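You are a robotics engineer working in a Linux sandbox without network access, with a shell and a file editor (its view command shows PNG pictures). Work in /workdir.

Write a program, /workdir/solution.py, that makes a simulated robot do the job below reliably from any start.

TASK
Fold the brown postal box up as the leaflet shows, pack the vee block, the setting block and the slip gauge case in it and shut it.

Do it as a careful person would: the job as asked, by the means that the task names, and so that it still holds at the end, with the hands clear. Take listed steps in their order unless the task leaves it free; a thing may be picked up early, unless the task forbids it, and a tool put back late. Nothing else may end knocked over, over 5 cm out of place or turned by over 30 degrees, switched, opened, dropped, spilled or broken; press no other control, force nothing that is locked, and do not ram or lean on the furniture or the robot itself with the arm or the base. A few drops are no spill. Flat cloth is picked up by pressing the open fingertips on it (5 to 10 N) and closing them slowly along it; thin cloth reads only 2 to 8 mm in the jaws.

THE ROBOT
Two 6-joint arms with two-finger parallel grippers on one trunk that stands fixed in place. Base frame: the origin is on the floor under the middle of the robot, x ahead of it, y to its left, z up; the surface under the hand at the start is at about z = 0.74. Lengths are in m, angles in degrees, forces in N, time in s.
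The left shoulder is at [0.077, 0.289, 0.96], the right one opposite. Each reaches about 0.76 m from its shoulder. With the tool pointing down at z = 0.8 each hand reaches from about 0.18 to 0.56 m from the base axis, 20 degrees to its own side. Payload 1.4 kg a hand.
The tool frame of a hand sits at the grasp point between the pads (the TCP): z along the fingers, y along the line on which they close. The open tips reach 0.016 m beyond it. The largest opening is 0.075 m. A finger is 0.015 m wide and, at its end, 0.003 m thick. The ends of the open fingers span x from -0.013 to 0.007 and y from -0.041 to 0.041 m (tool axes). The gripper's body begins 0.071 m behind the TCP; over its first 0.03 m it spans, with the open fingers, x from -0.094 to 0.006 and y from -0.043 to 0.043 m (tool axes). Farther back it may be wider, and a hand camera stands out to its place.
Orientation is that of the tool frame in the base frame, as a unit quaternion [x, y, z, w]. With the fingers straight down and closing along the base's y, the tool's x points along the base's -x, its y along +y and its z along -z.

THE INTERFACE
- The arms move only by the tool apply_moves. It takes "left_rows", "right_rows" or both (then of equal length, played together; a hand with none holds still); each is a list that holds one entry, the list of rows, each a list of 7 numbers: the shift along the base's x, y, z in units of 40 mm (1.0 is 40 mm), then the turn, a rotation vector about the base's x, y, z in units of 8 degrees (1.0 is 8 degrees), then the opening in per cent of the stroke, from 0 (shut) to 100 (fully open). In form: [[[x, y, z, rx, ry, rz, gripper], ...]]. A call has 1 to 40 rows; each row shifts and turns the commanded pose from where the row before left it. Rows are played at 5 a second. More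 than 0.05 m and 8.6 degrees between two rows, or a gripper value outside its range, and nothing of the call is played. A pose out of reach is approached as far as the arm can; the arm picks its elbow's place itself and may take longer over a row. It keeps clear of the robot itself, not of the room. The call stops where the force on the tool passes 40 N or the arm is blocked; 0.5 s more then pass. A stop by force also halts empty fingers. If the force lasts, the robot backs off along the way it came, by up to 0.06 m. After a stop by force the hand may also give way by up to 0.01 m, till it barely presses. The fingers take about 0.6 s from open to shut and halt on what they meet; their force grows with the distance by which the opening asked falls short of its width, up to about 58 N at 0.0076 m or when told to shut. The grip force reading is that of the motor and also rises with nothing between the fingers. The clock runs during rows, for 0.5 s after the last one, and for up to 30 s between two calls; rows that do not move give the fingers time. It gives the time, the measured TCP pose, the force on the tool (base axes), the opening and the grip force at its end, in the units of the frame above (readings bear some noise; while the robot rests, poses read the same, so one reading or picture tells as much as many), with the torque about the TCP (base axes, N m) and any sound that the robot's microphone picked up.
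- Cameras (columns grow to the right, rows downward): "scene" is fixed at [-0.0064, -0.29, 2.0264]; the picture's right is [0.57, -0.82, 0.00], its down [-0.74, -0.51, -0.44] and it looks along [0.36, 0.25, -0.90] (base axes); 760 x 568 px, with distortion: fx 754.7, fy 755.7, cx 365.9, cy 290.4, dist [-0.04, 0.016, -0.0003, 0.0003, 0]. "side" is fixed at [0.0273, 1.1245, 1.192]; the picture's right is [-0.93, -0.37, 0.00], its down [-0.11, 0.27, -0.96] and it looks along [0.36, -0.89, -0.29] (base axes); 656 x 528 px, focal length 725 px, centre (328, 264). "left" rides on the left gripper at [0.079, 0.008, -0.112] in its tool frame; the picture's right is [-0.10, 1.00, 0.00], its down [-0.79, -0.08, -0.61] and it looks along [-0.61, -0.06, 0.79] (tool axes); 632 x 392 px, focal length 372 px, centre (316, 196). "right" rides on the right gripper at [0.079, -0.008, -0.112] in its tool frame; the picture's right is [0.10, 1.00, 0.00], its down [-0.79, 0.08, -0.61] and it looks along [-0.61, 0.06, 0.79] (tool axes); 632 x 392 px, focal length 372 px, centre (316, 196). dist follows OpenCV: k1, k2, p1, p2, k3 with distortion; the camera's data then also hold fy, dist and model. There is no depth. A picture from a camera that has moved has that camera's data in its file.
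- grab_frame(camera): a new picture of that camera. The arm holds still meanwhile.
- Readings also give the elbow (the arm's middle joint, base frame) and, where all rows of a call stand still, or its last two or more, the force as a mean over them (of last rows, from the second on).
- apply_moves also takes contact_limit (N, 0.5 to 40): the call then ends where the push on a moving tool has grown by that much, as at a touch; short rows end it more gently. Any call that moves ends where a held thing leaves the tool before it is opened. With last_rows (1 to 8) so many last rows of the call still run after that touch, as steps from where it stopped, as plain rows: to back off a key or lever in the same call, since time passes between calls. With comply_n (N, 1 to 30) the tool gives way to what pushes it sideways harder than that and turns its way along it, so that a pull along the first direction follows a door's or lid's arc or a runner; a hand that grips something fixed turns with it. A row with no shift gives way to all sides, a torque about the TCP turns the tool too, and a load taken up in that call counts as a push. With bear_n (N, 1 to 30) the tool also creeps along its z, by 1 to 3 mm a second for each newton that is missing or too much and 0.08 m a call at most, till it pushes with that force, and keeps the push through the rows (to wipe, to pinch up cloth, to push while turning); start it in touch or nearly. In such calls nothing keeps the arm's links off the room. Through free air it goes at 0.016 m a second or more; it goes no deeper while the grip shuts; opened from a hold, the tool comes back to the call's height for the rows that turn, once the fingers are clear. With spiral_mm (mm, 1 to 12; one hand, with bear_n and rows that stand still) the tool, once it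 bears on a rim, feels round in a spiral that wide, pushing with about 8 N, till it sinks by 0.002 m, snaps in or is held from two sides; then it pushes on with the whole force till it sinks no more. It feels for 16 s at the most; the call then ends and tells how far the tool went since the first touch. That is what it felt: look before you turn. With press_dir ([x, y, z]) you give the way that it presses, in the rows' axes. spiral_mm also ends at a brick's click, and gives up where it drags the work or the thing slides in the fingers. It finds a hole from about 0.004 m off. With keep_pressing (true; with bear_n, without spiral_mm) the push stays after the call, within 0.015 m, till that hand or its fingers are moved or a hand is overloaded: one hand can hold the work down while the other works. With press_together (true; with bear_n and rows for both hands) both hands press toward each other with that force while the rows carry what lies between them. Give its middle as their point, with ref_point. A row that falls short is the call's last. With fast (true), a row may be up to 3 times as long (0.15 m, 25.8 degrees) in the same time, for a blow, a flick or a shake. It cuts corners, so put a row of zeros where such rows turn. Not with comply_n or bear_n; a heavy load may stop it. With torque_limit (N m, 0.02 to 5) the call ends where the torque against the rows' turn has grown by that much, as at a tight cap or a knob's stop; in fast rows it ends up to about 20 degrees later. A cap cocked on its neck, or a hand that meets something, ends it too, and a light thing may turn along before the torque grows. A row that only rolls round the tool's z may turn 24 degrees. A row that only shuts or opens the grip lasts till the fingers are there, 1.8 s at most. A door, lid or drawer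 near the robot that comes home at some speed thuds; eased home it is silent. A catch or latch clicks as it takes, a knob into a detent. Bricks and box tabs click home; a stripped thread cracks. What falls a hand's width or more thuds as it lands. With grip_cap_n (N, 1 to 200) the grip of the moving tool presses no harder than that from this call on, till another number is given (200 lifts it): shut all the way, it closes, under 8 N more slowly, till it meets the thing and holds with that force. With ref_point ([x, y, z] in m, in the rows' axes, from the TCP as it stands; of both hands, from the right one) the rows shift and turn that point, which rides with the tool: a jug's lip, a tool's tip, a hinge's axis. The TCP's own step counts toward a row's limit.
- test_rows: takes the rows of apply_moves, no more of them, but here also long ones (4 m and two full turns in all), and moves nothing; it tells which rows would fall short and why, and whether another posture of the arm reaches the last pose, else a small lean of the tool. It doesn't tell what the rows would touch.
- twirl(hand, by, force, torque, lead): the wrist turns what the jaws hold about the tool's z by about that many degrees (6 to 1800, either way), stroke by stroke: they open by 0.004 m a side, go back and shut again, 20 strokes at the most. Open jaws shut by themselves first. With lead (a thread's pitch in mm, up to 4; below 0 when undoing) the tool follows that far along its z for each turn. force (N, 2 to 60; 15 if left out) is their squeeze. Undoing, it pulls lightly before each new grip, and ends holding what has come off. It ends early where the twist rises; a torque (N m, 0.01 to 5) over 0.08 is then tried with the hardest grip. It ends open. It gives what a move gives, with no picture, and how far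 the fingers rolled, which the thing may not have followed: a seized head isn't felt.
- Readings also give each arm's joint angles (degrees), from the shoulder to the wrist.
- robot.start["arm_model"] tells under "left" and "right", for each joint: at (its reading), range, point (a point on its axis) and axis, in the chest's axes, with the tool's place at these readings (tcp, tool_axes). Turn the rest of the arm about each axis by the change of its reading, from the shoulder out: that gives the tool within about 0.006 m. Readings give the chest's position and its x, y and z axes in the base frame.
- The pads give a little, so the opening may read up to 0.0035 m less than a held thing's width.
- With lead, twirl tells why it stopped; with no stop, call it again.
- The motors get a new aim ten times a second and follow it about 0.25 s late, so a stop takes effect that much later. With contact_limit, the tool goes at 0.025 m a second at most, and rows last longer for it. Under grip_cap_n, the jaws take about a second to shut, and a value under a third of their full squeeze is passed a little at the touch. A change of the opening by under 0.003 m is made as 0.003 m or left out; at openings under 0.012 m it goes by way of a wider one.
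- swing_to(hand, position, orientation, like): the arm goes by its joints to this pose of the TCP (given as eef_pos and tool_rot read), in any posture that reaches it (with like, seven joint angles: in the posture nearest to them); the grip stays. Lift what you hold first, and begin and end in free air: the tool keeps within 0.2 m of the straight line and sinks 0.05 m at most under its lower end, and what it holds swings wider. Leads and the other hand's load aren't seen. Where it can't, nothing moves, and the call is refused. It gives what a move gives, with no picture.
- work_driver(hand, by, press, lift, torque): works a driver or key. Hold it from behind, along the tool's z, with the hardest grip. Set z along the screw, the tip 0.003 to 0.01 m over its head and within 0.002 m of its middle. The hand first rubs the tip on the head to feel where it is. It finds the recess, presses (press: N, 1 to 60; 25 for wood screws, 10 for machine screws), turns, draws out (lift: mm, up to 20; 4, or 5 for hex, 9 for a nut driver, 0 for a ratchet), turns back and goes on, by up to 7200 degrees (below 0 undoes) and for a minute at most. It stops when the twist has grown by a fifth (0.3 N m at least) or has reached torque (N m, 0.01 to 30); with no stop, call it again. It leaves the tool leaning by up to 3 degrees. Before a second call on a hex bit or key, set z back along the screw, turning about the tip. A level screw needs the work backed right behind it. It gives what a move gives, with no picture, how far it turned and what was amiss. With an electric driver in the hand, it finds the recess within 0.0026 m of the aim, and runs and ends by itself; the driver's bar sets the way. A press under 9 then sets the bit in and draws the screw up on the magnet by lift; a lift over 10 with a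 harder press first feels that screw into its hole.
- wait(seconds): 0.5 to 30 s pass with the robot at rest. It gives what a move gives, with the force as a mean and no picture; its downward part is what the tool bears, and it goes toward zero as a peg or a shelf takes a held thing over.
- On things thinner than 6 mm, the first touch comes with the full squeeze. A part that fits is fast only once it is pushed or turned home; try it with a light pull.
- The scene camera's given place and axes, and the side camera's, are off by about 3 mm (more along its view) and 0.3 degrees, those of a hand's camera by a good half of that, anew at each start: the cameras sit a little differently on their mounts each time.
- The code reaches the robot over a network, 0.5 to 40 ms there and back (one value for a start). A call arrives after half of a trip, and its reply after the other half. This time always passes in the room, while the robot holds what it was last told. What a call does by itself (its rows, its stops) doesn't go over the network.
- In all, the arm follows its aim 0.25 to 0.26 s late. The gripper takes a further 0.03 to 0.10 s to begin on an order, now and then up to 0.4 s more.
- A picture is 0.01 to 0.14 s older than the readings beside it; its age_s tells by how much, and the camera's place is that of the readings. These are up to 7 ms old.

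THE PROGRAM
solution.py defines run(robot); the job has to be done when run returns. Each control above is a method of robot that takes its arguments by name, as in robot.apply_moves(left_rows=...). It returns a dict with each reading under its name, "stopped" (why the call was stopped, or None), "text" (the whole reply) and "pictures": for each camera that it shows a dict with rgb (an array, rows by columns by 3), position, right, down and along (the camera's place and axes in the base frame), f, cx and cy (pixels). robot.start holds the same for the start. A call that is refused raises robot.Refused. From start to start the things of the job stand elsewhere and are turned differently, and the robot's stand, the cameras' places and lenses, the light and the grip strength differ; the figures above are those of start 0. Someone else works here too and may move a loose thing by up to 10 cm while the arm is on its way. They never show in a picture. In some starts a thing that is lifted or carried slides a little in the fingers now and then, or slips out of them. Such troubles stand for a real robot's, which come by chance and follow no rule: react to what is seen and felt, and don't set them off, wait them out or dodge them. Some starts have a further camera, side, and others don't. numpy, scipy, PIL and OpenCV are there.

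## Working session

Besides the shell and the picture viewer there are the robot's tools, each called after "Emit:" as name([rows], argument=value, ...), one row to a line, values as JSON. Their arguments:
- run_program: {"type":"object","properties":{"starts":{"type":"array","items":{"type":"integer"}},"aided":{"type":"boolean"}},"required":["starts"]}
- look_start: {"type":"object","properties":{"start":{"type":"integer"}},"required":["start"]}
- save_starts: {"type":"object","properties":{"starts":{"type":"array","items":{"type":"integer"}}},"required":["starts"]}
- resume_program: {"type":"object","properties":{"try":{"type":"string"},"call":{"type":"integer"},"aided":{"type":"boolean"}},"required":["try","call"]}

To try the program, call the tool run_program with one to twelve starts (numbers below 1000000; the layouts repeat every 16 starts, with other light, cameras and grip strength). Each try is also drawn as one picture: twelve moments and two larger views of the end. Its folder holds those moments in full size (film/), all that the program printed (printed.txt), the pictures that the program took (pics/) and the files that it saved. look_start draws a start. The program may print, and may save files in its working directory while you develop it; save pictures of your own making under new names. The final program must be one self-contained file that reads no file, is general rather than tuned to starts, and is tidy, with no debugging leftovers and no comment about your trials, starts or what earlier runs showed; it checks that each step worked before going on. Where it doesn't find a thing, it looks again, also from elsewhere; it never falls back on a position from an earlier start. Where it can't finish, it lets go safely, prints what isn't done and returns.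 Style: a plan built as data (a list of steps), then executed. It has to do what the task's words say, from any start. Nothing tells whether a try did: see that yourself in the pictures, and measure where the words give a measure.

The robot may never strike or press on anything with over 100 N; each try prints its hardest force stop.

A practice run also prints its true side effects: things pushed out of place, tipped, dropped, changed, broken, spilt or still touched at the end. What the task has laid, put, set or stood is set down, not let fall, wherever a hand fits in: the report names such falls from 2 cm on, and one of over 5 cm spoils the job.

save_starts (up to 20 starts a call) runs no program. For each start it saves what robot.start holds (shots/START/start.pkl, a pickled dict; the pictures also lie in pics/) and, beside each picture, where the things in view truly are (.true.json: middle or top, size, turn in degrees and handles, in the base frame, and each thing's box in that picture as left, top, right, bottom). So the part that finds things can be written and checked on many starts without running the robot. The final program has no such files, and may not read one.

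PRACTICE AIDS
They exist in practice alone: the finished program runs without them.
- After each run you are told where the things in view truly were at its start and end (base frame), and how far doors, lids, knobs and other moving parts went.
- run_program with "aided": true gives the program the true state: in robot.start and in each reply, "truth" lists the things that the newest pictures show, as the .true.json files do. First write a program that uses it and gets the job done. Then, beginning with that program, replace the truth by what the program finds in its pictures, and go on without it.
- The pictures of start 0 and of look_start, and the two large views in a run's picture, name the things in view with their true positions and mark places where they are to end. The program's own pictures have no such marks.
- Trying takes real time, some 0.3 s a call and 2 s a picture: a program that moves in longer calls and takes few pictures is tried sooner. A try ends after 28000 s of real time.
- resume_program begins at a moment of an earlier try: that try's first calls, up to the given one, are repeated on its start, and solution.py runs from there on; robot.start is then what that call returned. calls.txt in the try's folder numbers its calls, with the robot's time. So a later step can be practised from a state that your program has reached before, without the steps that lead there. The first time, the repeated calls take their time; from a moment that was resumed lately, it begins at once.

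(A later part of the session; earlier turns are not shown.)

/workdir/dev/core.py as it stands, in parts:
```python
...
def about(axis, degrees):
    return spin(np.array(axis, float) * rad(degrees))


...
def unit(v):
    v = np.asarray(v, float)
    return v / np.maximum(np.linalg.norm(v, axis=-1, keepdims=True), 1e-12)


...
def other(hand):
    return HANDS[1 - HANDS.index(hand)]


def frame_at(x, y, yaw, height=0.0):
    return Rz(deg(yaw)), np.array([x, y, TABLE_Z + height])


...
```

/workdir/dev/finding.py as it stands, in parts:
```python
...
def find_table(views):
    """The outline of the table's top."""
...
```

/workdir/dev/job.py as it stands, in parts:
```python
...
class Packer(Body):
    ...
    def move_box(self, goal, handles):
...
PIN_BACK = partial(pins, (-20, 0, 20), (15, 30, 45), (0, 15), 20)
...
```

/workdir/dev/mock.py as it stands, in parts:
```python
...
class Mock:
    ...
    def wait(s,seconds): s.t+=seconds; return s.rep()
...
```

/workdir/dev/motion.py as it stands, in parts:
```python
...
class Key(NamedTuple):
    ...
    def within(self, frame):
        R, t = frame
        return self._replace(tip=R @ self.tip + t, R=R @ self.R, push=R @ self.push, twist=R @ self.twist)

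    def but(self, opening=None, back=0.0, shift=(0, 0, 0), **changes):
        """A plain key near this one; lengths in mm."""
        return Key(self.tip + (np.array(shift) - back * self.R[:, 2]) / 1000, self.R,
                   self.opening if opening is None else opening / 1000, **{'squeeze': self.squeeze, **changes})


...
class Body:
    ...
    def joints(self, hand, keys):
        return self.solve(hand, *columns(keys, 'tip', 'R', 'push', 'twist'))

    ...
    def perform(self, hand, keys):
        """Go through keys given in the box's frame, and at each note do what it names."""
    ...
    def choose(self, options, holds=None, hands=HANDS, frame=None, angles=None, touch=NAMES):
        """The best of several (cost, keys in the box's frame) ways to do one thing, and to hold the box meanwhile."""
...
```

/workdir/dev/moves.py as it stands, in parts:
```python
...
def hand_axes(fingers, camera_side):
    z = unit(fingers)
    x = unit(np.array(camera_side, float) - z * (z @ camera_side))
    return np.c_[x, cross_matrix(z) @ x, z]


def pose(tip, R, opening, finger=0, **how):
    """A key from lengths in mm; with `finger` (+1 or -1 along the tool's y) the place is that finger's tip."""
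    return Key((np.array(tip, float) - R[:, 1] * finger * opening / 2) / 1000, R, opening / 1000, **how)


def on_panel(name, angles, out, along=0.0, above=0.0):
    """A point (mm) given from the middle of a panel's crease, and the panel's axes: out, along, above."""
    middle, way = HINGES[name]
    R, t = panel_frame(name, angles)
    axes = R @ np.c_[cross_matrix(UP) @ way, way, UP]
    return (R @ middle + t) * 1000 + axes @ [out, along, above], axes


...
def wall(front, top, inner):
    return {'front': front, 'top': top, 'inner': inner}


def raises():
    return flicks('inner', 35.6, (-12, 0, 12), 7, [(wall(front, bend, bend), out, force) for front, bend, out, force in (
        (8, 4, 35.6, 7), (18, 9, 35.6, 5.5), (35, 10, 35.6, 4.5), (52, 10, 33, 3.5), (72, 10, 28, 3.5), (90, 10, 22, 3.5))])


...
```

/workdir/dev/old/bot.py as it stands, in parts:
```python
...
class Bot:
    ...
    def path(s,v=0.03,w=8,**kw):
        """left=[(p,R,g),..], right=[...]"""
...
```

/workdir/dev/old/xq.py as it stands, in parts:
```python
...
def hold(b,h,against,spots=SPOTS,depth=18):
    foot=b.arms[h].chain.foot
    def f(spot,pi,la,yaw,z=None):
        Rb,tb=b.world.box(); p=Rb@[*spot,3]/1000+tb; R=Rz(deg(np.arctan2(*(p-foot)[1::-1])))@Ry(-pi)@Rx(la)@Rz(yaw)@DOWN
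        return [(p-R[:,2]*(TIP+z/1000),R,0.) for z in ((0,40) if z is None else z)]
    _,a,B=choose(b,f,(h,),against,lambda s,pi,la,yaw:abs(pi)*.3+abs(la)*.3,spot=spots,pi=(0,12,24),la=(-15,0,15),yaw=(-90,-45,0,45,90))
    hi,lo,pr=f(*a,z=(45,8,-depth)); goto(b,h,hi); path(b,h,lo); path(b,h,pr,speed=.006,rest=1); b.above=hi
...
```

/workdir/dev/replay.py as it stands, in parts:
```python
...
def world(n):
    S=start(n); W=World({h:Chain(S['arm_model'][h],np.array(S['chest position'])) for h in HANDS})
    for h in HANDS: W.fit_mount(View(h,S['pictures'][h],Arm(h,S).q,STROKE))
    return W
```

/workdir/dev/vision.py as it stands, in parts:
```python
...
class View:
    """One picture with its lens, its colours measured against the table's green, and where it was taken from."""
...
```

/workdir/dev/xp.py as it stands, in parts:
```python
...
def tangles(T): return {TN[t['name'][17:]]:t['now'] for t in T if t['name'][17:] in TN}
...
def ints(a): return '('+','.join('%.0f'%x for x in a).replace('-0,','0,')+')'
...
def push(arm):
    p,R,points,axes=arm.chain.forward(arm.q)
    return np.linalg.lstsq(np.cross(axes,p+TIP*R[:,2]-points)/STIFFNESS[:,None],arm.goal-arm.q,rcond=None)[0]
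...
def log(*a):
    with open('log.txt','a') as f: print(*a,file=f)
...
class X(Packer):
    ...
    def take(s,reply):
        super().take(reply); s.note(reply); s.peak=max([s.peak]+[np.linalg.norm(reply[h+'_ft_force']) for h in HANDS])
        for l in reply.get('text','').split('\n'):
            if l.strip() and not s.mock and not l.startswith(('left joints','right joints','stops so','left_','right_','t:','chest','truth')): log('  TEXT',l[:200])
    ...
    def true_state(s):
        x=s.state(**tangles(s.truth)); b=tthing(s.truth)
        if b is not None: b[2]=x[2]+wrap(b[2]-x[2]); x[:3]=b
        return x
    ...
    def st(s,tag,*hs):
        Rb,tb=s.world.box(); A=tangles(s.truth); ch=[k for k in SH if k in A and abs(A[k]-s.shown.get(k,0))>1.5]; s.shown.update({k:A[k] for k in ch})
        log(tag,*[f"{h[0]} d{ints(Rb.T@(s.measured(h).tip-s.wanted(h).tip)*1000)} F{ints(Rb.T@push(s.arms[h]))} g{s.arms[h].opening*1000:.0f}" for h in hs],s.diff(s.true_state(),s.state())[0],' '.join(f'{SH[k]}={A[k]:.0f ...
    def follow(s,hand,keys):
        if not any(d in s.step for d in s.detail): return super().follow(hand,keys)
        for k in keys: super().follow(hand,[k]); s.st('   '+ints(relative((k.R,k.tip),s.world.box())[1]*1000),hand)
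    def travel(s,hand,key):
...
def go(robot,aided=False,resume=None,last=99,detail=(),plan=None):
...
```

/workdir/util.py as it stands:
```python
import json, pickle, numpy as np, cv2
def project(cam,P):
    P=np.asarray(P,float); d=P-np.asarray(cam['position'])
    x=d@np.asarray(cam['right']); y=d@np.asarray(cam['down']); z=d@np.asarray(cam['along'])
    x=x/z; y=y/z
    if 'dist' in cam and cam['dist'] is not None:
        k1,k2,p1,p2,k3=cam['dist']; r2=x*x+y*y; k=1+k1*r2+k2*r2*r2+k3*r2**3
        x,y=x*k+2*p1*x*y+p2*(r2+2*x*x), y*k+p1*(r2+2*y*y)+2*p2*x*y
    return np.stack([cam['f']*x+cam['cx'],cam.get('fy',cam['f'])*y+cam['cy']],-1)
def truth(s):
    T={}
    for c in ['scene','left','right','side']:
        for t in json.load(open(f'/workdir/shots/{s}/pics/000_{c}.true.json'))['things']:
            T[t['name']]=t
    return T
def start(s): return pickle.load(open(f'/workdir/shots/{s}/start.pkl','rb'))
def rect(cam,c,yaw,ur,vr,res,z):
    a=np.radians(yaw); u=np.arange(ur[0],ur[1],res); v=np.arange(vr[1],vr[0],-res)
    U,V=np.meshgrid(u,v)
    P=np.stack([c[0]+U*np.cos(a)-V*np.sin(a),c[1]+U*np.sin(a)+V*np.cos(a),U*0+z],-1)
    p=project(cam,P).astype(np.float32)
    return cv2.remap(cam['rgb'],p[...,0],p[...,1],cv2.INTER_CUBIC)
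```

Emit:
resume_program(try="070_start15", call=205, aided=true)

```text
start 15: the program ran to its end; ended at 483 s after 29 calls; force stops 0; side effects: none; picture: runs/071_start15/film.png
truly, at the start (base frame, m): brown postal box middle [0.428, 0.008, 0.741], turned -45.0 degrees; vee block middle [0.608, -0.138, 0.752], turned -61.0 degrees; brown postal box inside top [0.429, 0.009, 0.743], turned -45.0 degrees; setting block middle [0.703, -0.279, 0.75], turned 60.0 degrees; slip gauge case middle [0.664, -0.053, 0.751], turned 60.0 degrees; brown postal box left side middle [0.357, 0.08, 0.741], turned to 0.0 degrees (shut 90.0, open 0.0); brown postal box left front ear middle [0.292, 0.015, 0.741], turned to 0.0 degrees (shut 90.0, open 0.0); brown postal box inner wall middle [0.332, -0.087, 0.741], turned to -0.0 degrees (shut 90.0, open 0.0); brown postal box right front ear middle [0.434, -0.128, 0.741], turned to 0.0 degrees (shut 90.0, open 0.0); brown postal box left back ear middle [0.422, 0.143, 0.741], turned to 0.0 degrees (shut 90.0, open 0.0); brown postal box wall top middle [0.348, -0.071, 0.741], turned to -0.0 degrees (shut 90.0, open 0.0); brown postal box front wall middle [0.364, -0.056, 0.741], turned to -0.0 degrees (shut 90.0, open 0.0); brown postal box back wall middle [0.493, 0.072, 0.741], turned to -0.0 degrees (shut 90.0, open 0.0); brown postal box right side middle [0.499, -0.063, 0.741], turned to 0.0 degrees (shut 90.0, open 0.0); brown postal box left lid wing middle [0.491, 0.199, 0.741], turned to 0.0 degrees (shut 90.0, open 0.0); brown postal box lid middle [0.554, 0.132, 0.741], turned to -0.0 degrees (shut 90.0, open 0.0)
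truly, at the end (base frame, m): brown postal box middle [0.402, 0.112, 0.742], turned 23.0 degrees; vee block middle [0.608, -0.138, 0.752], turned -61.0 degrees; brown postal box inside top [0.402, 0.114, 0.743], turned 23.0 degrees; setting block middle [0.703, -0.279, 0.75], turned 60.0 degrees; slip gauge case middle [0.664, -0.053, 0.751], turned 60.0 degrees; brown postal box lid flap middle [0.3, 0.348, 0.742], turned to 0.0 degrees (shut 90.0, open 0.0); brown postal box lid middle [0.332, 0.274, 0.742], turned to -0.0 degrees (shut 90.0, open 0.0); brown postal box right lid wing middle [0.415, 0.312, 0.742], turned to 0.0 degrees (shut 90.0, open 0.0); brown postal box left lid wing middle [0.248, 0.24, 0.742], turned to 0.0 degrees (shut 90.0, open 0.0); brown postal box right back ear middle [0.432, 0.202, 0.763], turned to 82.9 degrees (shut 90.0, open 0.0); brown postal box back wall middle [0.366, 0.195, 0.742], turned to 0.0 degrees (shut 90.0, open 0.0); brown postal box left back ear middle [0.319, 0.153, 0.761], turned to 84.9 degrees (shut 90.0, open 0.0); brown postal box right side middle [0.48, 0.146, 0.76], turned to 81.0 degrees (shut 90.0, open 0.0); brown postal box left side middle [0.327, 0.08, 0.761], turned to 87.5 degrees (shut 90.0, open 0.0); brown postal box left front ear middle [0.376, 0.023, 0.761], turned to 81.0 degrees (shut 90.0, open 0.0); brown postal box inner wall middle [0.456, -0.012, 0.742], turned to 0.1 degrees (shut 90.0, open 0.0)
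truly, parts that move: brown postal box left side turns from 90 (shut) to 0 (open) degrees: 0 at the start, 0 to 162.6 on the way, 87.5 at the end; brown postal box left front ear turns from 90 (shut) to 0 (open) degrees: 0 at the start, -77.7 to 81.1 on the way, 81 at the end; brown postal box inner wall turns from 90 (shut) to 0 (open) degrees: -0 at the start, -0 to 4.2 on the way, 0.1 at the end; brown postal box right front ear turns from 90 (shut) to 0 (open) degrees: 0 at the start, -78.3 to 87.3 on the way, 87.3 at the end; brown postal box left back ear turns from 90 (shut) to 0 (open) degrees: 0 at the start, -78.6 to 84.9 on the way, 84.9 at the end; brown postal box wall top turns from 90 (shut) to 0 (open) degrees: -0 at the start, -0.2 to 5.1 on the way, -0.2 at the end; brown postal box front wall turns from 90 (shut) to 0 (open) degrees: -0 at the start, -0 to 7.1 on the way, 0.1 at the end; brown postal box back wall turns from 90 (shut) to 0 (open) degrees: -0 at the start, -0.1 to 0.1 on the way, 0 at the end
left: ['raise the front']
```

```bash
cd /workdir && cat runs/071_start15/log.txt; grep -l "fr=" runs/0[3-6]*/printed.txt runs/0[3-6]*/log.txt 2>/dev/null | head -30
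```

```text
13 raise the front  t=439.8 call=206 real=0
  Fold.do.ways right room 16 merit 102 (joints 25) #34 (402,113,23)
   (-20,45,7) l d(-5,2,-3) F(1,1,1) g0 box(0,-1,0) s-=88 s+=81 fe-=81 fe+=87 be-=85 be+=83
   (-20,45,3) l d(-8,6,-4) F(-1,1,-19) g0 box(0,-1,0) 
   (-1,-130,49) r d(-2,-1,-1) F(0,0,0) g60 box(-1,-1,-0) 
   (-1,-130,12) r d(-4,-1,-1) F(0,0,0) g60 box(-1,-1,-0) 
   (-1,-130,4) r d(-3,-3,-1) F(0,0,-2) g60 box(-1,-1,-0) 
   (-1,-122,4) r d(-4,6,1) F(0,6,-4) g60 box(-1,-1,-0) 
   (-1,-122,4) r d(-5,2,-0) F(0,2,-9) g60 box(-1,-1,-0) 
   (-1,-122,4) r d(-4,5,2) F(0,6,-4) g60 box(-1,-1,-0) 
   (-1,-117,4) r d(-4,1,7) F(1,6,-3) g60 box(-1,-1,-0) fr=2
   (-1,-115,21) r d(-4,1,3) F(1,6,-0) g60 box(-1,-1,-0) fr=7 tp=5 in=4
   (-1,-108,40) r d(-3,30,10) F(0,2,-0) g60 box(-1,-1,-0) fr=0 tp=-0 in=0
   (-1,-94,61) r d(2,26,8) F(0,0,-0) g60 box(-1,-1,-0) 
   (-1,-75,73) r d(1,20,8) F(0,0,-0) g60 box(-1,-1,-0) 
   (-1,-50,77) r d(0,20,9) F(0,0,-0) g60 box(-1,-1,-0) 
   (-1,-29,72) r d(-1,21,8) F(0,0,0) g60 box(-1,-1,-0) 
   (-1,-94,66) r d(0,-6,-0) F(0,0,-1) g60 box(-1,-1,-0) 
   (-1,-94,101) r d(3,-7,2) F(0,0,-1) g60 box(-1,-1,-0) 
   (-20,45,7) l d(1,-2,1) F(0,1,0) g0 box(0,-1,0) 
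   (-20,45,53) l d(3,-4,2) F(0,1,0) g0 box(0,-1,0) 
    => i75 box(0,-1,0) peak 27
LEFT ['raise the front'] t=483 real=55
runs/032_start15/printed.txt
runs/033_start15/printed.txt
runs/034_start15/printed.txt
runs/040_start15/printed.txt
runs/046_start15/printed.txt
runs/047_start15/printed.txt
runs/049_start15/printed.txt
runs/050_start15/printed.txt
runs/051_start15/printed.txt
runs/052_start15/printed.txt
runs/053_start15/printed.txt
runs/054_start15/printed.txt
runs/055_start15/printed.txt
runs/056_start15/printed.txt
runs/057_start15/printed.txt
runs/058_start15/printed.txt
runs/059_start15/printed.txt
runs/060_start15/printed.txt
runs/061_start15/printed.txt
runs/062_start15/printed.txt
runs/063_start15/printed.txt
runs/064_start15/printed.txt
```

```bash
cd /workdir && for r in 032 033 034 040 046; do echo == $r; grep -n -i -m14 -B1 -A1 "fr=" runs/${r}_start15/printed.txt | cut -c1-170 | head -26; done
```

```text
== 032
11-best  pin right merit 116 other arm 25
12: pinned r d(7,-33,-31) g0 box(-35,-44,37)+14 t25 fr=-5 tp=-4 in=-4
13- top l d(-16,-2,-5) g0 box(30,-6,34)-10 t23 be-=2 bk=-2
14: done box(45,5,1)-17 t0 fr=-1 tp=-2 in=-2 bk=0
15-best sweep right merit 115 chest 19
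== 033
31- unload r d(3,7,1) F(0,5,2) g51 box(0,0,2)+0 t1 
32: 18 r d(3,0,1) F(-0,5,0) g51 box(0,1,14)+0 t8 fr=2 bk=4 lid=4
33: 55 r d(2,2,2) F(-0,4,-0) g50 box(0,0,3)+0 t2 fr=49 tp=11 in=10 bk=2 lid=0
34: 92 r d(2,10,5) F(-0,3,-1) g50 box(0,0,1)+0 t0 fe-=112 fe+=113 fr=96 in=8 bk=-0
35- done box(-1,1,1)+0 t0 s+=72 fe-=93 fe+=94
== 034
2-best  pin right merit 100 box 10
3: pinned r d(-6,-7,-0) F(0,0,-18) g0 box(0,0,0)+0 t0 s-=71 s+=72 fe-=93 fe+=94 be-=96 be+=6 fr=49
4- top l d(5,-2,0) F(-0,-0,1) g0 box(1,1,0)+0 t0 s+=59 be+=-1
--
9- pinned l d(-5,-2,5) F(-1,-0,-23) g0 box(0,0,0)+0 t0 
10: a r d(2,15,-1) F(0,2,0) g30 box(0,0,0)+0 t0 s-=68 fe-=145 fe+=126 fr=104 tp=11 in=9
11: b r d(3,14,-2) F(0,2,-4) g30 box(0,0,0)+0 t0 s-=66 fe-=151 fe+=136 fr=107 tp=22 in=12
12- c r d(3,14,-5) F(0,-1,-5) g30 box(0,0,0)+0 t0 s-=64 fe-=147 fe+=139 tp=45
13- d r d(4,12,-5) F(0,-5,-6) g48 box(0,0,0)+0 t0 s+=63 fe-=155 fe+=155 tp=63
14: e r d(3,-25,-17) F(-1,-4,-3) g42 box(0,0,0)+0 t0 s+=65 fe-=136 fe+=136 fr=48 tp=158 in=10
15: f r d(1,-17,-11) F(-1,1,-7) g31 box(0,0,0)+0 t0 fe-=128 fe+=128 fr=41 in=13
16: g r d(1,-11,7) F(-1,2,-8) g17 box(0,0,0)+0 t0 s-=62 s+=61 fe-=146 fe+=145 fr=62 tp=159 in=2
17- squeeze r d(1,-11,7) F(-1,1,-9) g17 box(0,0,0)+0 t0 
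18: done box(0,0,1)+0 t0 fe-=148 fe+=148 fr=64 tp=156 in=4
19-saved at t 454.9
== 040
3-  fit right 104 183   corr (2,1,1)
4: pinned r d(-5,-7,-4) F(0,-0,-16) g0 box(0,1,0)-0 t0 s-=71 s+=72 fe-=93 fe+=94 be-=96 be+=6 fr=49
5-  fit left 49 101   corr (-0,-1,-0)
--
10-  fit right 49 109   corr (-0,-0,-0)
11: grip r d(-1,2,-2) F(-1,-2,3) g2 box(1,-1,1)-0 t0 fr=46 tp=13 in=14
12: top r d(-0,-3,-4) F(-0,-0,-2) g2 box(3,2,5)-0 t4 fr=11 tp=8 in=94
13: done box(-1,-16,1)-0 t0 fr=28 tp=1 in=49
14-saved at t 431.9
--
19-  fit right 66 121   corr (-0,-0,0)
20: a r d(1,-2,-4) F(-0,1,-2) g40 box(-0,-0,0)+0 t0 fr=78 tp=6 in=76
21: b r d(1,-5,-1) F(-1,0,-7) g40 box(-0,-0,0)+0 t0 fe-=96 fe+=107 fr=88 tp=8 in=84
22: c r d(1,0,4) F(-1,1,-9) g30 box(-0,-0,0)+0 t0 s-=73 s+=73 fe-=109 fe+=120 fr=96 in=82
23- d r d(0,3,12) F(-0,1,-11) g25 box(-0,-0,0)+0 t0 tp=10
--
25- f r d(-0,7,28) F(-1,2,-17) g14 box(-0,-0,0)+0 t0 
26: squeeze r d(-0,10,28) F(-1,2,-17) g0 box(-0,-0,0)+0 t0 s-=70 s+=71 fe-=145 fe+=149 fr=104 in=70
27: done box(-0,-0,1)+0 t0 s-=68 s+=68 fe-=93 fe+=94 fr=57 tp=1 in=49
28-saved at t 468.1
== 046
6- feel r d(-1,4,0) F(0,6,-3) g61 box(1,0,0)-1 t0 
7: 18 r d(-1,2,4) F(0,6,0) g60 box(1,0,0)-1 t0 s-=86 s+=86 fr=20 tp=12 in=10
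8: 55 r d(-1,9,3) F(0,3,-0) g60 box(1,0,0)-1 t0 s-=78 s+=78 fe-=82 fe+=82 fr=64 tp=10
9: 92 r d(-0,6,5) F(0,4,-1) g60 box(1,0,0)-1 t0 fe-=105 fe+=106 fr=93 tp=13
10: done box(1,0,1)-1 t0 fe-=75 fe+=76 fr=47 tp=1 in=2
11-saved at t 349.2
--
15-  fit right 28 116   corr (-0,0,0)
16: a r d(-6,-3,-3) F(1,3,-1) g40 box(0,-1,0)-0 t0 fe-=106 fe+=108 fr=94 tp=12 in=9
17- b r d(-6,0,-6) F(0,2,-3) g40 box(0,-1,0)-0 t0 fe-=111 fe+=116 tp=47 in=12
--
23- squeeze r d(-5,14,26) F(1,0,-14) g0 box(0,-1,0)-0 t0 s+=83 fe-=113 fe+=114 tp=68 in=17
24: done box(0,-1,1)-0 t0 s-=86 s+=86 fe-=84 fe+=84 fr=53 tp=41 in=8
25-saved at t 379.9
```

```bash
cd /workdir && cat dev/maps.py; python3 - <<'E'
import sys; sys.path[:0]=['/workdir','/workdir/dev']
from util import *
from finding import *
np.set_printoptions(precision=2,suppress=True,linewidth=200)
for n in range(16):
    S=start(n); v=View('scene',S['pictures']['scene']); T=find_table([v]); b=truth(n)['brown postal box']
    ways=unit(np.roll(T,-1,0)-T); d=np.array([.40,.07])-T; dist=ways[:,0]*d[:,1]-ways[:,1]*d[:,0]; L=np.linalg.norm(np.roll(T,-1,0)-T,axis=1)
    print(n,np.array(b['centre'][:2]),b['yaw'],[(int(1000*dist[i]),int(deg(np.arctan2(ways[i,1],ways[i,0])))) for i in np.argsort(dist) if L[i]>.1][:2])
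E
```

```text
import sys; sys.path[:0]=['/workdir','/workdir/dev']
from util import *; from motion import *
ims=[]; res=.003
ys=np.arange(.65,-.5,-res); xs=np.arange(1.0,0,-res); Y,Xx=np.meshgrid(ys,xs)
px=lambda p:(int((.65-p[1])/res),int((1-p[0])/res))
for s in range(16):
    S=start(s); v=View('scene',S['pictures']['scene']); T=truth(s)
    m=v.project(np.stack([Xx,Y,Xx*0+.74],-1)).astype(np.float32)
    im=(255*(cv2.remap(v.rgb,m[...,0],m[...,1],cv2.INTER_LINEAR)/255.)**.65).astype(np.uint8)[...,::-1].copy()
    b=T['brown postal box']; R=Rz(b['yaw'])
    for n in NAMES: cv2.polylines(im,[np.array([px(R@p+b['centre']) for p in on_blank(PANELS[n][2])])],True,(0,255,255),1)
    for y in (.3,-.3): cv2.circle(im,px((.06,y)),int(.49/res),(255,0,0),1)
    cv2.putText(im,f"{s} yaw {b['yaw']:.0f}",(4,16),0,.6,(0,0,255),2); ims.append(im)
cv2.imwrite('v/a.png',np.vstack([np.hstack(ims[i:i+4]) for i in range(0,16,4)]))
0 [0.37 0.1 ] 39.0 [(222, -83), (231, -48)]
1 [0.34 0.08] 138.0 [(179, -63), (214, -47)]
2 [0.54 0.08] 134.0 [(122, -51), (188, -67)]
3 [0.4  0.09] -73.0 [(111, -90), (322, -154)]
4 [0.38 0.15] -55.0 [(133, -47), (195, -67)]
5 [0.33 0.16] 156.0 [(196, -56), (212, -49)]
6 [0.36 0.16] -47.0 [(168, -41), (233, -76)]
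7 [0.38 0.18] -56.0 [(157, -51), (220, -75)]
8 [0.4  0.18] 11.0 [(152, -40), (222, -70)]
9 [0.35 0.06] -30.0 [(145, -41), (198, -66)]
10 [0.45 0.24] -18.0 [(133, -47), (203, -69)]
11 [0.36 0.06] -75.0 [(231, -49), (241, -88)]
12 [0.36 0.07] -76.0 [(199, -90), (406, -47)]
13 [0.39 0.07] -58.0 [(246, -90), (252, -164)]
14 [0.39 0.08] -26.0 [(195, -43), (254, -72)]
15 [0.43 0.01] -45.0 [(134, -48), (221, -72)]
```

```bash
cd /workdir && cat > solution.py <<'E'
import sys; sys.path[:0]=['/workdir/dev','/workdir']
from xp import *
def run(robot):
    b=go(robot, aided=True, resume=('070_start15',13), last=12)
    ch=b.choose(raises(),PIN_BACK()); hand,idle=ch.hand,other(ch.hand)
    b.travel(idle, ch.hold[0].within(b.world.box())); b.perform(idle, ch.hold[1:])
    name,length='inner',35.6
    out, along = on_panel(name, {}, 0)[1].T[:2]
    for lean,tilt,force,seat in [(8,12,7,9),(16,0,7,9),(8,0,7,9),(8,0,10,9),(0,12,7,9),(0,0,7,9),(-6,0,7,9),(0,0,7,18),(-12,0,7,9)]:
        R = about(out, tilt) @ about(np.cross(UP, out), lean) @ hand_axes(-UP, along)
        def at(angles, s, inward, down=-1.0, above=-1.5, **how):
            return pose(on_panel(name, angles, s, 0, above)[0], R, 60, np.sign(R[:, 1] @ out), push=-inward * out - down * UP, **how)
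        near=at({}, length + 8, 0, 2, pace=0.5)
        b.world.x[:3]=b.true_state()[:3]
        try:
            b.travel(hand,near.but(shift=30*UP).within(b.world.box()))
            b.perform(hand,[near.but(shift=8 * UP, note='settle'), near, at({}, length, force, 3, pace=0.6, pause=2), at({}, length, 3, seat, pause=2), at({}, length, force, 3, note='feel'), at({}, length, force, 0), at(wall(6,3,3),length,force,pace=3)])
            b.st(f'lean {lean} tilt {tilt} F {force} seat {seat} off {ints(b.offset*1000)}',hand)
            o=[]
            for k in range(8):
                b.take(b.robot.wait(seconds=.5)); A=tangles(b.truth); o.append(ints([A['front'],A['top'],A['inner']]))
                if A['front']<1 or A['front']>18: break
            log('    ',*o)
            b.offset*=0
            b.perform(hand,[at({}, length+12, 0, 0,pace=2),near.but(shift=30*UP)])
        except Trouble as t: log('trouble',t)
    b.st('end',hand)
E
```

```text
(no output)
```

Emit:
resume_program(try="070_start15", call=205, aided=true)

```text
start 15: the program ran to its end; ended at 508 s after 49 calls; force stops 0; side effects: post box is still touched; picture: runs/072_start15/film.png
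truly, at the start (base frame, m): brown postal box middle [0.428, 0.008, 0.741], turned -45.0 degrees; vee block middle [0.608, -0.138, 0.752], turned -61.0 degrees; brown postal box inside top [0.429, 0.009, 0.743], turned -45.0 degrees; setting block middle [0.703, -0.279, 0.75], turned 60.0 degrees; slip gauge case middle [0.664, -0.053, 0.751], turned 60.0 degrees; brown postal box left side middle [0.357, 0.08, 0.741], turned to 0.0 degrees (shut 90.0, open 0.0); brown postal box left front ear middle [0.292, 0.015, 0.741], turned to 0.0 degrees (shut 90.0, open 0.0); brown postal box inner wall middle [0.332, -0.087, 0.741], turned to -0.0 degrees (shut 90.0, open 0.0); brown postal box right front ear middle [0.434, -0.128, 0.741], turned to 0.0 degrees (shut 90.0, open 0.0); brown postal box left back ear middle [0.422, 0.143, 0.741], turned to 0.0 degrees (shut 90.0, open 0.0); brown postal box wall top middle [0.348, -0.071, 0.741], turned to -0.0 degrees (shut 90.0, open 0.0); brown postal box front wall middle [0.364, -0.056, 0.741], turned to -0.0 degrees (shut 90.0, open 0.0); brown postal box back wall middle [0.493, 0.072, 0.741], turned to -0.0 degrees (shut 90.0, open 0.0); brown postal box right side middle [0.499, -0.063, 0.741], turned to 0.0 degrees (shut 90.0, open 0.0); brown postal box left lid wing middle [0.491, 0.199, 0.741], turned to 0.0 degrees (shut 90.0, open 0.0); brown postal box lid middle [0.554, 0.132, 0.741], turned to -0.0 degrees (shut 90.0, open 0.0)
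truly, at the end (base frame, m): brown postal box middle [0.402, 0.112, 0.741], turned 23.0 degrees; vee block middle [0.608, -0.138, 0.752], turned -61.0 degrees; brown postal box inside top [0.401, 0.114, 0.743], turned 23.0 degrees; setting block middle [0.703, -0.279, 0.75], turned 60.0 degrees; slip gauge case middle [0.664, -0.053, 0.751], turned 60.0 degrees; brown postal box left back ear middle [0.319, 0.153, 0.761], turned to 84.9 degrees (shut 90.0, open 0.0); brown postal box inner wall middle [0.456, -0.012, 0.742], turned to 1.2 degrees (shut 90.0, open 0.0); brown postal box wall top middle [0.447, 0.009, 0.742], turned to 1.1 degrees (shut 90.0, open 0.0); brown postal box back wall middle [0.366, 0.196, 0.741], turned to 0.0 degrees (shut 90.0, open 0.0); brown postal box front wall middle [0.438, 0.029, 0.741], turned to -0.0 degrees (shut 90.0, open 0.0); brown postal box left side middle [0.327, 0.08, 0.761], turned to 87.5 degrees (shut 90.0, open 0.0); brown postal box left front ear middle [0.376, 0.023, 0.761], turned to 81.0 degrees (shut 90.0, open 0.0); brown postal box right back ear middle [0.432, 0.203, 0.763], turned to 82.9 degrees (shut 90.0, open 0.0); brown postal box right front ear middle [0.486, 0.073, 0.764], turned to 87.3 degrees (shut 90.0, open 0.0); brown postal box right side middle [0.48, 0.146, 0.76], turned to 81.0 degrees (shut 90.0, open 0.0); brown postal box lid middle [0.332, 0.274, 0.742], turned to -0.0 degrees (shut 90.0, open 0.0)
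truly, parts that move: brown postal box left side turns from 90 (shut) to 0 (open) degrees: 0 at the start, 0 to 87.5 on the way, 87.5 at the end; brown postal box left front ear turns from 90 (shut) to 0 (open) degrees: 0 at the start, 0 to 81.1 on the way, 81 at the end; brown postal box inner wall turns from 90 (shut) to 0 (open) degrees: -0 at the start, -0 to 3 on the way, 1.2 at the end; brown postal box right front ear turns from 90 (shut) to 0 (open) degrees: 0 at the start, 0 to 87.3 on the way, 87.3 at the end; brown postal box left back ear turns from 90 (shut) to 0 (open) degrees: 0 at the start, 0 to 84.9 on the way, 84.9 at the end; brown postal box wall top turns from 90 (shut) to 0 (open) degrees: -0 at the start, -0 to 3.8 on the way, 1.1 at the end; brown postal box front wall turns from 90 (shut) to 0 (open) degrees: -0 at the start, -0 to 5.9 on the way, -0 at the end; brown postal box back wall turns from 90 (shut) to 0 (open) degrees: -0 at the start, -0 to -0 on the way, 0 at the end
left: []
```

```bash
cd /workdir && cat runs/072_start15/log.txt
```

```text
LEFT [] t=440 real=0
lean 8 tilt 12 F 7 seat 9 off (-2,5,-0) r d(-3,0,1) F(1,6,0) g60 box(0,-1,0) s-=88 s+=81 fe-=81 fe+=87 be-=85 be+=83 fr=5 tp=3 in=2
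     (6,4,3) (6,4,3) (6,4,3) (6,4,3) (6,4,3) (6,4,3) (6,4,3) (6,4,3)
  realign right (4,-6,1)
lean 16 tilt 0 F 7 seat 9 off (-2,5,-0) r d(-2,1,1) F(0,6,1) g61 box(0,-1,0) 
     (6,4,3) (6,4,3) (6,4,3) (6,4,3) (6,4,3) (6,4,3) (6,4,3) (6,4,3)
trouble out of reach of the right hand
trouble out of reach of the right hand
  realign right (-5,4,1)
lean 0 tilt 12 F 7 seat 9 off (-3,6,-0) r d(2,0,2) F(0,6,1) g60 box(0,0,0) 
     (6,3,2) (6,3,2) (6,3,2) (6,3,2) (6,3,2) (6,3,2) (6,3,3) (6,3,3)
trouble out of reach of the right hand
trouble out of reach of the right hand
trouble out of reach of the right hand
trouble out of reach of the right hand
end r d(1,-1,-1) F(0,0,0) g60 box(0,0,0) fr=-0 tp=1
```

```bash
cd /workdir && cat > solution.py <<'E'
import sys; sys.path[:0]=['/workdir/dev','/workdir']
from xp import *
def run(robot):
    b=go(robot, aided=True, resume=('070_start15',13), last=12)
    ch=b.choose(raises(),PIN_BACK()); hand,idle=ch.hand,other(ch.hand)
    b.travel(idle, ch.hold[0].within(b.world.box())); b.perform(idle, ch.hold[1:])
    name,length='inner',35.6
    out, along = on_panel(name, {}, 0)[1].T[:2]
    for lean,tilt,force,seat in [(8,12,7,(3,9)),(16,0,7,(3,9)),(16,12,7,(3,9)),(28,0,7,(3,9)),(8,5,7,(3,9)),(0,12,7,(3,9)),(0,24,7,(3,9)),(-8,18,7,(3,9)),(8,12,7,(0,20)),(0,12,7,(0,20)),(8,12,7,(7,3))]:
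        R = about(out, tilt) @ about(np.cross(UP, out), lean) @ hand_axes(-UP, along)
        def at(angles, s, inward, down=-1.0, above=-1.5, **how):
            return pose(on_panel(name, angles, s, 0, above)[0], R, 60, np.sign(R[:, 1] @ out), push=-inward * out - down * UP, **how)
        near=at({}, length + 8, 0, 2, pace=0.5)
        b.world.x[:3]=b.true_state()[:3]
        try:
            b.travel(hand,near.but(shift=30*UP).within(b.world.box()))
            b.perform(hand,[near.but(shift=8 * UP, note='settle'), near, at({}, length, force, 3, pace=0.6, pause=2), at({}, length, *seat, pause=2), at({}, length, force, 3, note='feel'), at({}, length, force, 0), at(wall(6,3,3),length,force,pace=.6)])
            b.st(f'lean {lean} tilt {tilt} F {force} seat {seat} off {ints(b.offset*1000)}',hand)
            o=[]; Rb,tb=b.world.box()
            for a,f in ((9,6),(12,6),(12,5),(12,4),(12,3),(12,2.2),(12,1.5),(12,.8)):
                b.follow(hand,[at(wall(a,a/2,a/2),length,f,pace=.6).within((Rb,tb+b.offset))]); A=tangles(b.truth); o.append('%.1f'%(Rb.T@push(b.arms[hand]))[1]+ints([A['front'],A['top'],A['inner']]))
                if A['front']<3 or A['front']>22: break
            log('    ',*o)
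            b.perform(hand,[at({}, length+12, 0, 0,pace=2),near.but(shift=30*UP)])
        except Trouble as t: log(lean,tilt,'trouble',t)
    b.st('end',hand)
E
```

```text
(no output)
```

Emit:
resume_program(try="070_start15", call=205, aided=true)

```text
start 15: the program ran to its end; ended at 604 s after 125 calls; force stops 0; side effects: post box is still touched; picture: runs/073_start15/film.png
truly, at the start (base frame, m): brown postal box middle [0.428, 0.008, 0.741], turned -45.0 degrees; vee block middle [0.608, -0.138, 0.752], turned -61.0 degrees; brown postal box inside top [0.429, 0.009, 0.743], turned -45.0 degrees; setting block middle [0.703, -0.279, 0.75], turned 60.0 degrees; slip gauge case middle [0.664, -0.053, 0.751], turned 60.0 degrees; brown postal box left side middle [0.357, 0.08, 0.741], turned to 0.0 degrees (shut 90.0, open 0.0); brown postal box left front ear middle [0.292, 0.015, 0.741], turned to 0.0 degrees (shut 90.0, open 0.0); brown postal box inner wall middle [0.332, -0.087, 0.741], turned to -0.0 degrees (shut 90.0, open 0.0); brown postal box right front ear middle [0.434, -0.128, 0.741], turned to 0.0 degrees (shut 90.0, open 0.0); brown postal box left back ear middle [0.422, 0.143, 0.741], turned to 0.0 degrees (shut 90.0, open 0.0); brown postal box wall top middle [0.348, -0.071, 0.741], turned to -0.0 degrees (shut 90.0, open 0.0); brown postal box front wall middle [0.364, -0.056, 0.741], turned to -0.0 degrees (shut 90.0, open 0.0); brown postal box back wall middle [0.493, 0.072, 0.741], turned to -0.0 degrees (shut 90.0, open 0.0); brown postal box right side middle [0.499, -0.063, 0.741], turned to 0.0 degrees (shut 90.0, open 0.0); brown postal box left lid wing middle [0.491, 0.199, 0.741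], turned to 0.0 degrees (shut 90.0, open 0.0); brown postal box lid middle [0.554, 0.132, 0.741], turned to -0.0 degrees (shut 90.0, open 0.0)
truly, at the end (base frame, m): brown postal box middle [0.403, 0.111, 0.741], turned 24.0 degrees; vee block middle [0.608, -0.138, 0.752], turned -61.0 degrees; brown postal box inside top [0.403, 0.113, 0.743], turned 24.0 degrees; setting block middle [0.703, -0.279, 0.75], turned 60.0 degrees; slip gauge case middle [0.664, -0.053, 0.751], turned 60.0 degrees; brown postal box left back ear middle [0.32, 0.152, 0.761], turned to 84.8 degrees (shut 90.0, open 0.0); brown postal box back wall middle [0.367, 0.195, 0.741], turned to 0.0 degrees (shut 90.0, open 0.0); brown postal box inner wall middle [0.457, -0.012, 0.742], turned to 0.4 degrees (shut 90.0, open 0.0); brown postal box wall top middle [0.448, 0.008, 0.742], turned to 0.1 degrees (shut 90.0, open 0.0); brown postal box front wall middle [0.439, 0.028, 0.741], turned to -0.0 degrees (shut 90.0, open 0.0); brown postal box left side middle [0.328, 0.079, 0.761], turned to 87.5 degrees (shut 90.0, open 0.0); brown postal box right back ear middle [0.433, 0.202, 0.763], turned to 82.9 degrees (shut 90.0, open 0.0); brown postal box left front ear middle [0.378, 0.022, 0.761], turned to 81.0 degrees (shut 90.0, open 0.0); brown postal box right front ear middle [0.487, 0.072, 0.764], turned to 87.2 degrees (shut 90.0, open 0.0); brown postal box right side middle [0.481, 0.145, 0.76], turned to 81.0 degrees (shut 90.0, open 0.0); brown postal box lid middle [0.333, 0.273, 0.742], turned to -0.0 degrees (shut 90.0, open 0.0)
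truly, parts that move: brown postal box left side turns from 90 (shut) to 0 (open) degrees: 0 at the start, 0 to 87.5 on the way, 87.5 at the end; brown postal box left front ear turns from 90 (shut) to 0 (open) degrees: 0 at the start, 0 to 81.1 on the way, 81 at the end; brown postal box inner wall turns from 90 (shut) to 0 (open) degrees: -0 at the start, -0 to 6.6 on the way, 0.4 at the end; brown postal box right front ear turns from 90 (shut) to 0 (open) degrees: 0 at the start, 0 to 87.3 on the way, 87.2 at the end; brown postal box left back ear turns from 90 (shut) to 0 (open) degrees: 0 at the start, 0 to 84.9 on the way, 84.8 at the end; brown postal box wall top turns from 90 (shut) to 0 (open) degrees: -0 at the start, -0 to 7.8 on the way, 0.1 at the end; brown postal box front wall turns from 90 (shut) to 0 (open) degrees: -0 at the start, -0 to 12.6 on the way, -0 at the end; brown postal box back wall turns from 90 (shut) to 0 (open) degrees: -0 at the start, -0 to -0 on the way, 0 at the end
left: []
```

```bash
cd /workdir && cat runs/073_start15/log.txt
```

```text
LEFT [] t=440 real=0
lean 8 tilt 12 F 7 seat (3, 9) off (-2,5,-0) r d(-4,0,1) F(1,6,-0) g62 box(0,-1,0) s-=88 s+=81 fe-=81 fe+=87 be-=85 be+=83 fr=5 tp=3 in=2
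     5.0(8,5,4) 5.4(11,7,6) 4.5(11,8,6) 3.6(11,8,6) 1.6(0,0,0)
  realign right (7,-5,2)
lean 16 tilt 0 F 7 seat (3, 9) off (-2,6,-0) r d(-4,2,10) F(2,8,-2) g59 box(0,0,0) fr=8 tp=7 in=6
     4.9(0,0,0)
  realign right (-6,0,0)
lean 16 tilt 12 F 7 seat (3, 9) off (-2,5,-0) r d(-1,0,-1) F(0,6,1) g59 box(0,0,0) fr=4 tp=2 in=2
     5.6(7,5,4) 5.9(9,7,6) 2.6(0,0,0)
lean 28 tilt 0 F 7 seat (3, 9) off (-2,4,-0) r d(1,1,4) F(0,7,-0) g59 box(0,0,0) fr=6 tp=4 in=4
     6.0(6,5,4) 0.5(0,0,1)
lean 8 tilt 5 F 7 seat (3, 9) off (-2,5,-0) r d(1,1,6) F(1,7,-1) g59 box(1,0,0) fr=8
     5.6(8,6,5) 5.8(11,8,6) 5.1(12,8,7) 4.2(12,8,7) 3.3(12,8,7) 2.5(12,8,7) 1.8(13,8,7) 1.2(12,8,7)
lean 0 tilt 12 F 7 seat (3, 9) off (-2,5,-0) r d(1,0,1) F(0,6,1) g59 box(0,0,0) fr=5
     5.5(6,4,3) 5.9(10,7,6) 5.0(10,7,6) 4.1(10,7,6) 3.2(10,7,6) 1.7(0,0,0)
lean 0 tilt 24 F 7 seat (3, 9) off (-2,6,-0) r d(3,19,2) F(0,4,1) g59 box(0,0,0) fr=1 tp=1 in=1
     -0.2(1,1,1)
lean -8 tilt 18 F 7 seat (3, 9) off (-3,7,-0) r d(9,51,9) F(-1,1,0) g61 box(0,0,0) 
     -0.2(0,1,1)
lean 8 tilt 12 F 7 seat (0, 20) off (-2,6,-0) r d(0,-1,-2) F(0,7,2) g59 box(0,-1,0) fr=5
     6.1(8,5,4) 6.2(10,7,6) 5.2(11,8,6) 4.3(11,8,6) 3.4(11,8,6) 2.6(11,8,6) 1.5(0,0,0)
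lean 0 tilt 12 F 7 seat (0, 20) off (-2,5,-0) r d(2,1,3) F(0,7,0) g59 box(0,0,0) tp=4 in=3
     5.7(7,5,4) 5.9(9,7,6) 5.1(10,7,6) 4.2(10,7,6) 3.3(10,7,6) 1.8(0,0,0)
lean 8 tilt 12 F 7 seat (7, 3) off (-2,5,-0) r d(-1,0,1) F(1,6,0) g59 box(0,-1,0) 
     5.8(8,5,4) 6.2(10,7,6) 5.3(10,7,6) 4.4(10,7,6) 3.4(10,7,6) 2.3(0,0,0)
end r d(5,1,1) F(0,0,0) g59 box(0,-1,1) fr=-0 tp=0 in=0
```

```bash
cd /workdir && cat > dev/state.py <<'E'
"""load a saved state offline"""
import sys,os; os.environ['OPENBLAS_NUM_THREADS']='1'; sys.path[:0]=['/workdir','/workdir/dev']
from xp import *
import util,glob
class _R:
    Refused=Exception
    def __init__(s): s.start=util.start(15)
def load(run,i):
    b=X(_R()); b.__dict__.update(pickle.load(open(glob.glob('/workdir/runs/%03d_*'%run)[0]+'/state_%02d.pk'%i,'rb'))); return b
E
python3 - <<'E'
import sys; sys.path[:0]=['/workdir/dev']
from state import *
b=load(70,13)
name,length='inner',35.6
out, along = on_panel(name, {}, 0)[1].T[:2]
for P in (b.pose(),(.44,.07,rad(0)),(.44,.07,rad(-30))):
 for hand in HANDS:
  for cam in (1,-1):
    rows=[]
    for lean in (-8,0,5,16):
        r=[]
        for tilt in (-12,-6,0,6,12):
            R = about(out, tilt) @ about(np.cross(UP, out), lean) @ hand_axes(-UP, cam*along)
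            k=pose(on_panel(name, {}, length, 0, -1.5)[0], R, 60, np.sign(R[:, 1] @ out), push=-8*out).within(frame_at(*P))
            q,m=b.joints(hand,[k]); L=b.arms[hand].chain.limits; r.append('%4.0f/%d'%(m[0],1+np.argmin(np.minimum(q[0]-L[:,0],L[:,1]-q[0]))))
        rows.append(' '.join(r))
    if m[0]>-15: print(ints(np.array(P)*[1000,1000,57]),hand,cam,' | '.join(rows))
print(deg(L))
E
```

```text
(402,113,23) left -1   -3/6   -2/6   -0/6    1/6    2/6 |   -4/6   -1/6    1/6    3/6    5/6 |  -13/4   -2/4    2/6    4/6    6/6 |  -60/4  -48/4  -37/4  -27/4  -15/4
(402,113,23) right 1  -82/4  -58/4  -33/4   16/4   35/4 |  -75/4  -51/4  -25/4   24/4   41/4 |  -72/4  -47/4  -21/4   28/4   44/4 |  -65/4  -40/4   10/4   33/4   47/4
(440,70,0) left -1  -23/6  -21/6  -20/6  -19/6  -18/6 |  -26/6  -20/6  -18/6  -17/6  -15/6 |  -42/6  -22/6  -17/6  -15/6  -13/6 |  -76/4  -57/4  -40/4  -23/4   -8/6
(440,70,0) right 1  -43/4  -22/4   23/4   35/4   45/4 |  -28/4   19/4   32/4   43/4   53/4 |    1/4   25/4   37/4   47/4   58/4 |   21/4   34/4   45/4   56/4   63/4
(440,70,-30) left 1  -47/4  -23/4   19/4   33/4   45/4 |  -55/4  -31/4   13/4   28/4   40/4 |  -61/4  -37/4    8/4   24/4   36/4 |  -76/4  -52/4  -28/4   13/4   26/4
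(440,70,-30) right 1   27/4   33/4   38/4   42/4   39/6 |   40/4   45/4   46/6   44/6   42/6 |   47/4   49/6   47/6   45/6   44/6 |   51/6   50/6   49/6   47/6   43/6
(440,70,-30) right -1    7/6   10/6   14/6   17/6   20/6 |    7/6   10/6   13/6   15/6   18/6 |    7/6   10/6   12/6   14/6   16/6 |    8/6   10/6   11/6   13/6   14/6
[[-148.  173.]
 [ -88.  118.]
 [   2.  175.]
 [ -88.   88.]
 [   2.  178.]
 [-118.  118.]]
```

```bash
cd /workdir && cat > solution.py <<'E'
import sys; sys.path[:0]=['/workdir/dev','/workdir']
from xp import *
def run(robot):
    b=go(robot, aided=True, resume=('070_start15',13), last=12)
    b.move_box(np.array([.42,.05,rad(0)]),['side-','side+'])
    ch=b.choose(raises(),PIN_BACK(),hands=['right']); hand,idle=ch.hand,other(ch.hand); log(ch[:4],ch.why)
    b.travel(idle, ch.hold[0].within(b.world.box())); b.perform(idle, ch.hold[1:])
    name,length='inner',35.6
    out, along = on_panel(name, {}, 0)[1].T[:2]
    for lean,tilt,g,seat in [(8,12,75,(3,9)),(8,-12,75,(3,9)),(8,6,75,(3,9)),(8,0,75,(3,9)),(8,-6,75,(3,9)),(5,0,75,(3,9)),(12,0,75,(3,9)),(16,0,75,(3,9)),(12,0,75,(0,20)),(0,0,0,(3,9)),(-8,0,0,(3,9)),(-15,0,0,(3,9)),(-8,10,0,(3,9)),(-8,-10,0,(3,9))]:
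        force=7
        R = about(out, tilt) @ about(np.cross(UP, out), lean) @ hand_axes(-UP, along)
        def at(angles, s, inward, down=-1.0, above=-1.5, **how):
            return pose(on_panel(name, angles, s+4*(g==0), 0, above)[0], R, g, np.sign(R[:, 1] @ out), push=-inward * out - down * UP, **how)
        near=at({}, length + 8, 0, 2, pace=0.5)
        b.world.x[:3]=b.true_state()[:3]
        try:
            b.travel(hand,near.but(shift=30*UP).within(b.world.box()))
            b.perform(hand,[near.but(shift=8 * UP, note='settle'), near, at({}, length, force, 3, pace=0.6, pause=2), at({}, length, *seat, pause=2), at({}, length, force, 3, note='feel'), at({}, length, force, 0), at(wall(6,3,3),length,force,pace=.6)])
            b.st(f'lean {lean} tilt {tilt} g {g} seat {seat} off {ints(b.offset*1000)}',hand)
            o=[]; Rb,tb=b.world.box()
            for a,f in ((12,7),(12,5),(12,4),(12,3),(12,2.2),(12,1.5),(12,.8)):
                b.follow(hand,[at(wall(a,a/2,a/2),length,f,pace=.6).within((Rb,tb+b.offset))]); A=tangles(b.truth); o.append('%.1f'%(Rb.T@push(b.arms[hand]))[1]+ints([A['front'],A['top'],A['inner']]))
                if A['front']<3 or A['front']>22: break
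            log('    ',*o)
            b.perform(hand,[at({}, length+12, 0, 0,pace=2),near.but(shift=30*UP)])
        except Trouble as t: log(lean,tilt,'trouble',t)
    b.st('end',hand)
E
```

```text
(no output)
```

Emit:
resume_program(try="070_start15", call=205, aided=true)

```text
start 15: the program ran to its end; ended at 650 s after 148 calls; force stops 0; side effects: post box is still touched; picture: runs/074_start15/film.png
truly, at the start (base frame, m): brown postal box middle [0.428, 0.008, 0.741], turned -45.0 degrees; vee block middle [0.608, -0.138, 0.752], turned -61.0 degrees; brown postal box inside top [0.429, 0.009, 0.743], turned -45.0 degrees; setting block middle [0.703, -0.279, 0.75], turned 60.0 degrees; slip gauge case middle [0.664, -0.053, 0.751], turned 60.0 degrees; brown postal box left side middle [0.357, 0.08, 0.741], turned to 0.0 degrees (shut 90.0, open 0.0); brown postal box left front ear middle [0.292, 0.015, 0.741], turned to 0.0 degrees (shut 90.0, open 0.0); brown postal box inner wall middle [0.332, -0.087, 0.741], turned to -0.0 degrees (shut 90.0, open 0.0); brown postal box right front ear middle [0.434, -0.128, 0.741], turned to 0.0 degrees (shut 90.0, open 0.0); brown postal box left back ear middle [0.422, 0.143, 0.741], turned to 0.0 degrees (shut 90.0, open 0.0); brown postal box wall top middle [0.348, -0.071, 0.741], turned to -0.0 degrees (shut 90.0, open 0.0); brown postal box front wall middle [0.364, -0.056, 0.741], turned to -0.0 degrees (shut 90.0, open 0.0); brown postal box back wall middle [0.493, 0.072, 0.741], turned to -0.0 degrees (shut 90.0, open 0.0); brown postal box right side middle [0.499, -0.063, 0.741], turned to 0.0 degrees (shut 90.0, open 0.0); brown postal box left lid wing middle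 [0.491, 0.199, 0.741], turned to 0.0 degrees (shut 90.0, open 0.0); brown postal box lid middle [0.554, 0.132, 0.741], turned to -0.0 degrees (shut 90.0, open 0.0)
truly, at the end (base frame, m): brown postal box middle [0.425, 0.052, 0.741], turned 0.0 degrees; vee block middle [0.608, -0.138, 0.752], turned -61.0 degrees; brown postal box inside top [0.425, 0.053, 0.743], turned 0.0 degrees; setting block middle [0.703, -0.279, 0.75], turned 60.0 degrees; slip gauge case middle [0.664, -0.053, 0.751], turned 60.0 degrees; brown postal box inner wall middle [0.424, -0.083, 0.742], turned to -0.1 degrees (shut 90.0, open 0.0); brown postal box wall top middle [0.425, -0.061, 0.742], turned to -0.4 degrees (shut 90.0, open 0.0); brown postal box left back ear middle [0.366, 0.122, 0.761], turned to 84.8 degrees (shut 90.0, open 0.0); brown postal box back wall middle [0.426, 0.143, 0.742], turned to 0.0 degrees (shut 90.0, open 0.0); brown postal box left side middle [0.343, 0.052, 0.761], turned to 89.2 degrees (shut 90.0, open 0.0); brown postal box front wall middle [0.425, -0.039, 0.742], turned to 0.3 degrees (shut 90.0, open 0.0); brown postal box right back ear middle [0.489, 0.122, 0.763], turned to 82.8 degrees (shut 90.0, open 0.0); brown postal box right side middle [0.51, 0.051, 0.76], turned to 81.0 degrees (shut 90.0, open 0.0); brown postal box left front ear middle [0.366, -0.02, 0.761], turned to 81.0 degrees (shut 90.0, open 0.0); brown postal box right front ear middle [0.486, -0.018, 0.764], turned to 87.2 degrees (shut 90.0, open 0.0); brown postal box lid middle [0.426, 0.228, 0.742], turned to -0.0 degrees (shut 90.0, open 0.0)
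truly, parts that move: brown postal box left side turns from 90 (shut) to 0 (open) degrees: 0 at the start, 0 to 90.1 on the way, 89.2 at the end; brown postal box left front ear turns from 90 (shut) to 0 (open) degrees: 0 at the start, 0 to 81.1 on the way, 81 at the end; brown postal box inner wall turns from 90 (shut) to 0 (open) degrees: -0 at the start, -0.2 to 9.5 on the way, -0.1 at the end; brown postal box right front ear turns from 90 (shut) to 0 (open) degrees: 0 at the start, 0 to 87.3 on the way, 87.2 at the end; brown postal box left back ear turns from 90 (shut) to 0 (open) degrees: 0 at the start, 0 to 84.9 on the way, 84.8 at the end; brown postal box wall top turns from 90 (shut) to 0 (open) degrees: -0 at the start, -0.4 to 10.9 on the way, -0.4 at the end; brown postal box front wall turns from 90 (shut) to 0 (open) degrees: -0 at the start, -0 to 13.5 on the way, 0.3 at the end; brown postal box back wall turns from 90 (shut) to 0 (open) degrees: -0 at the start, -0 to -0 on the way, 0 at the end
left: []
```

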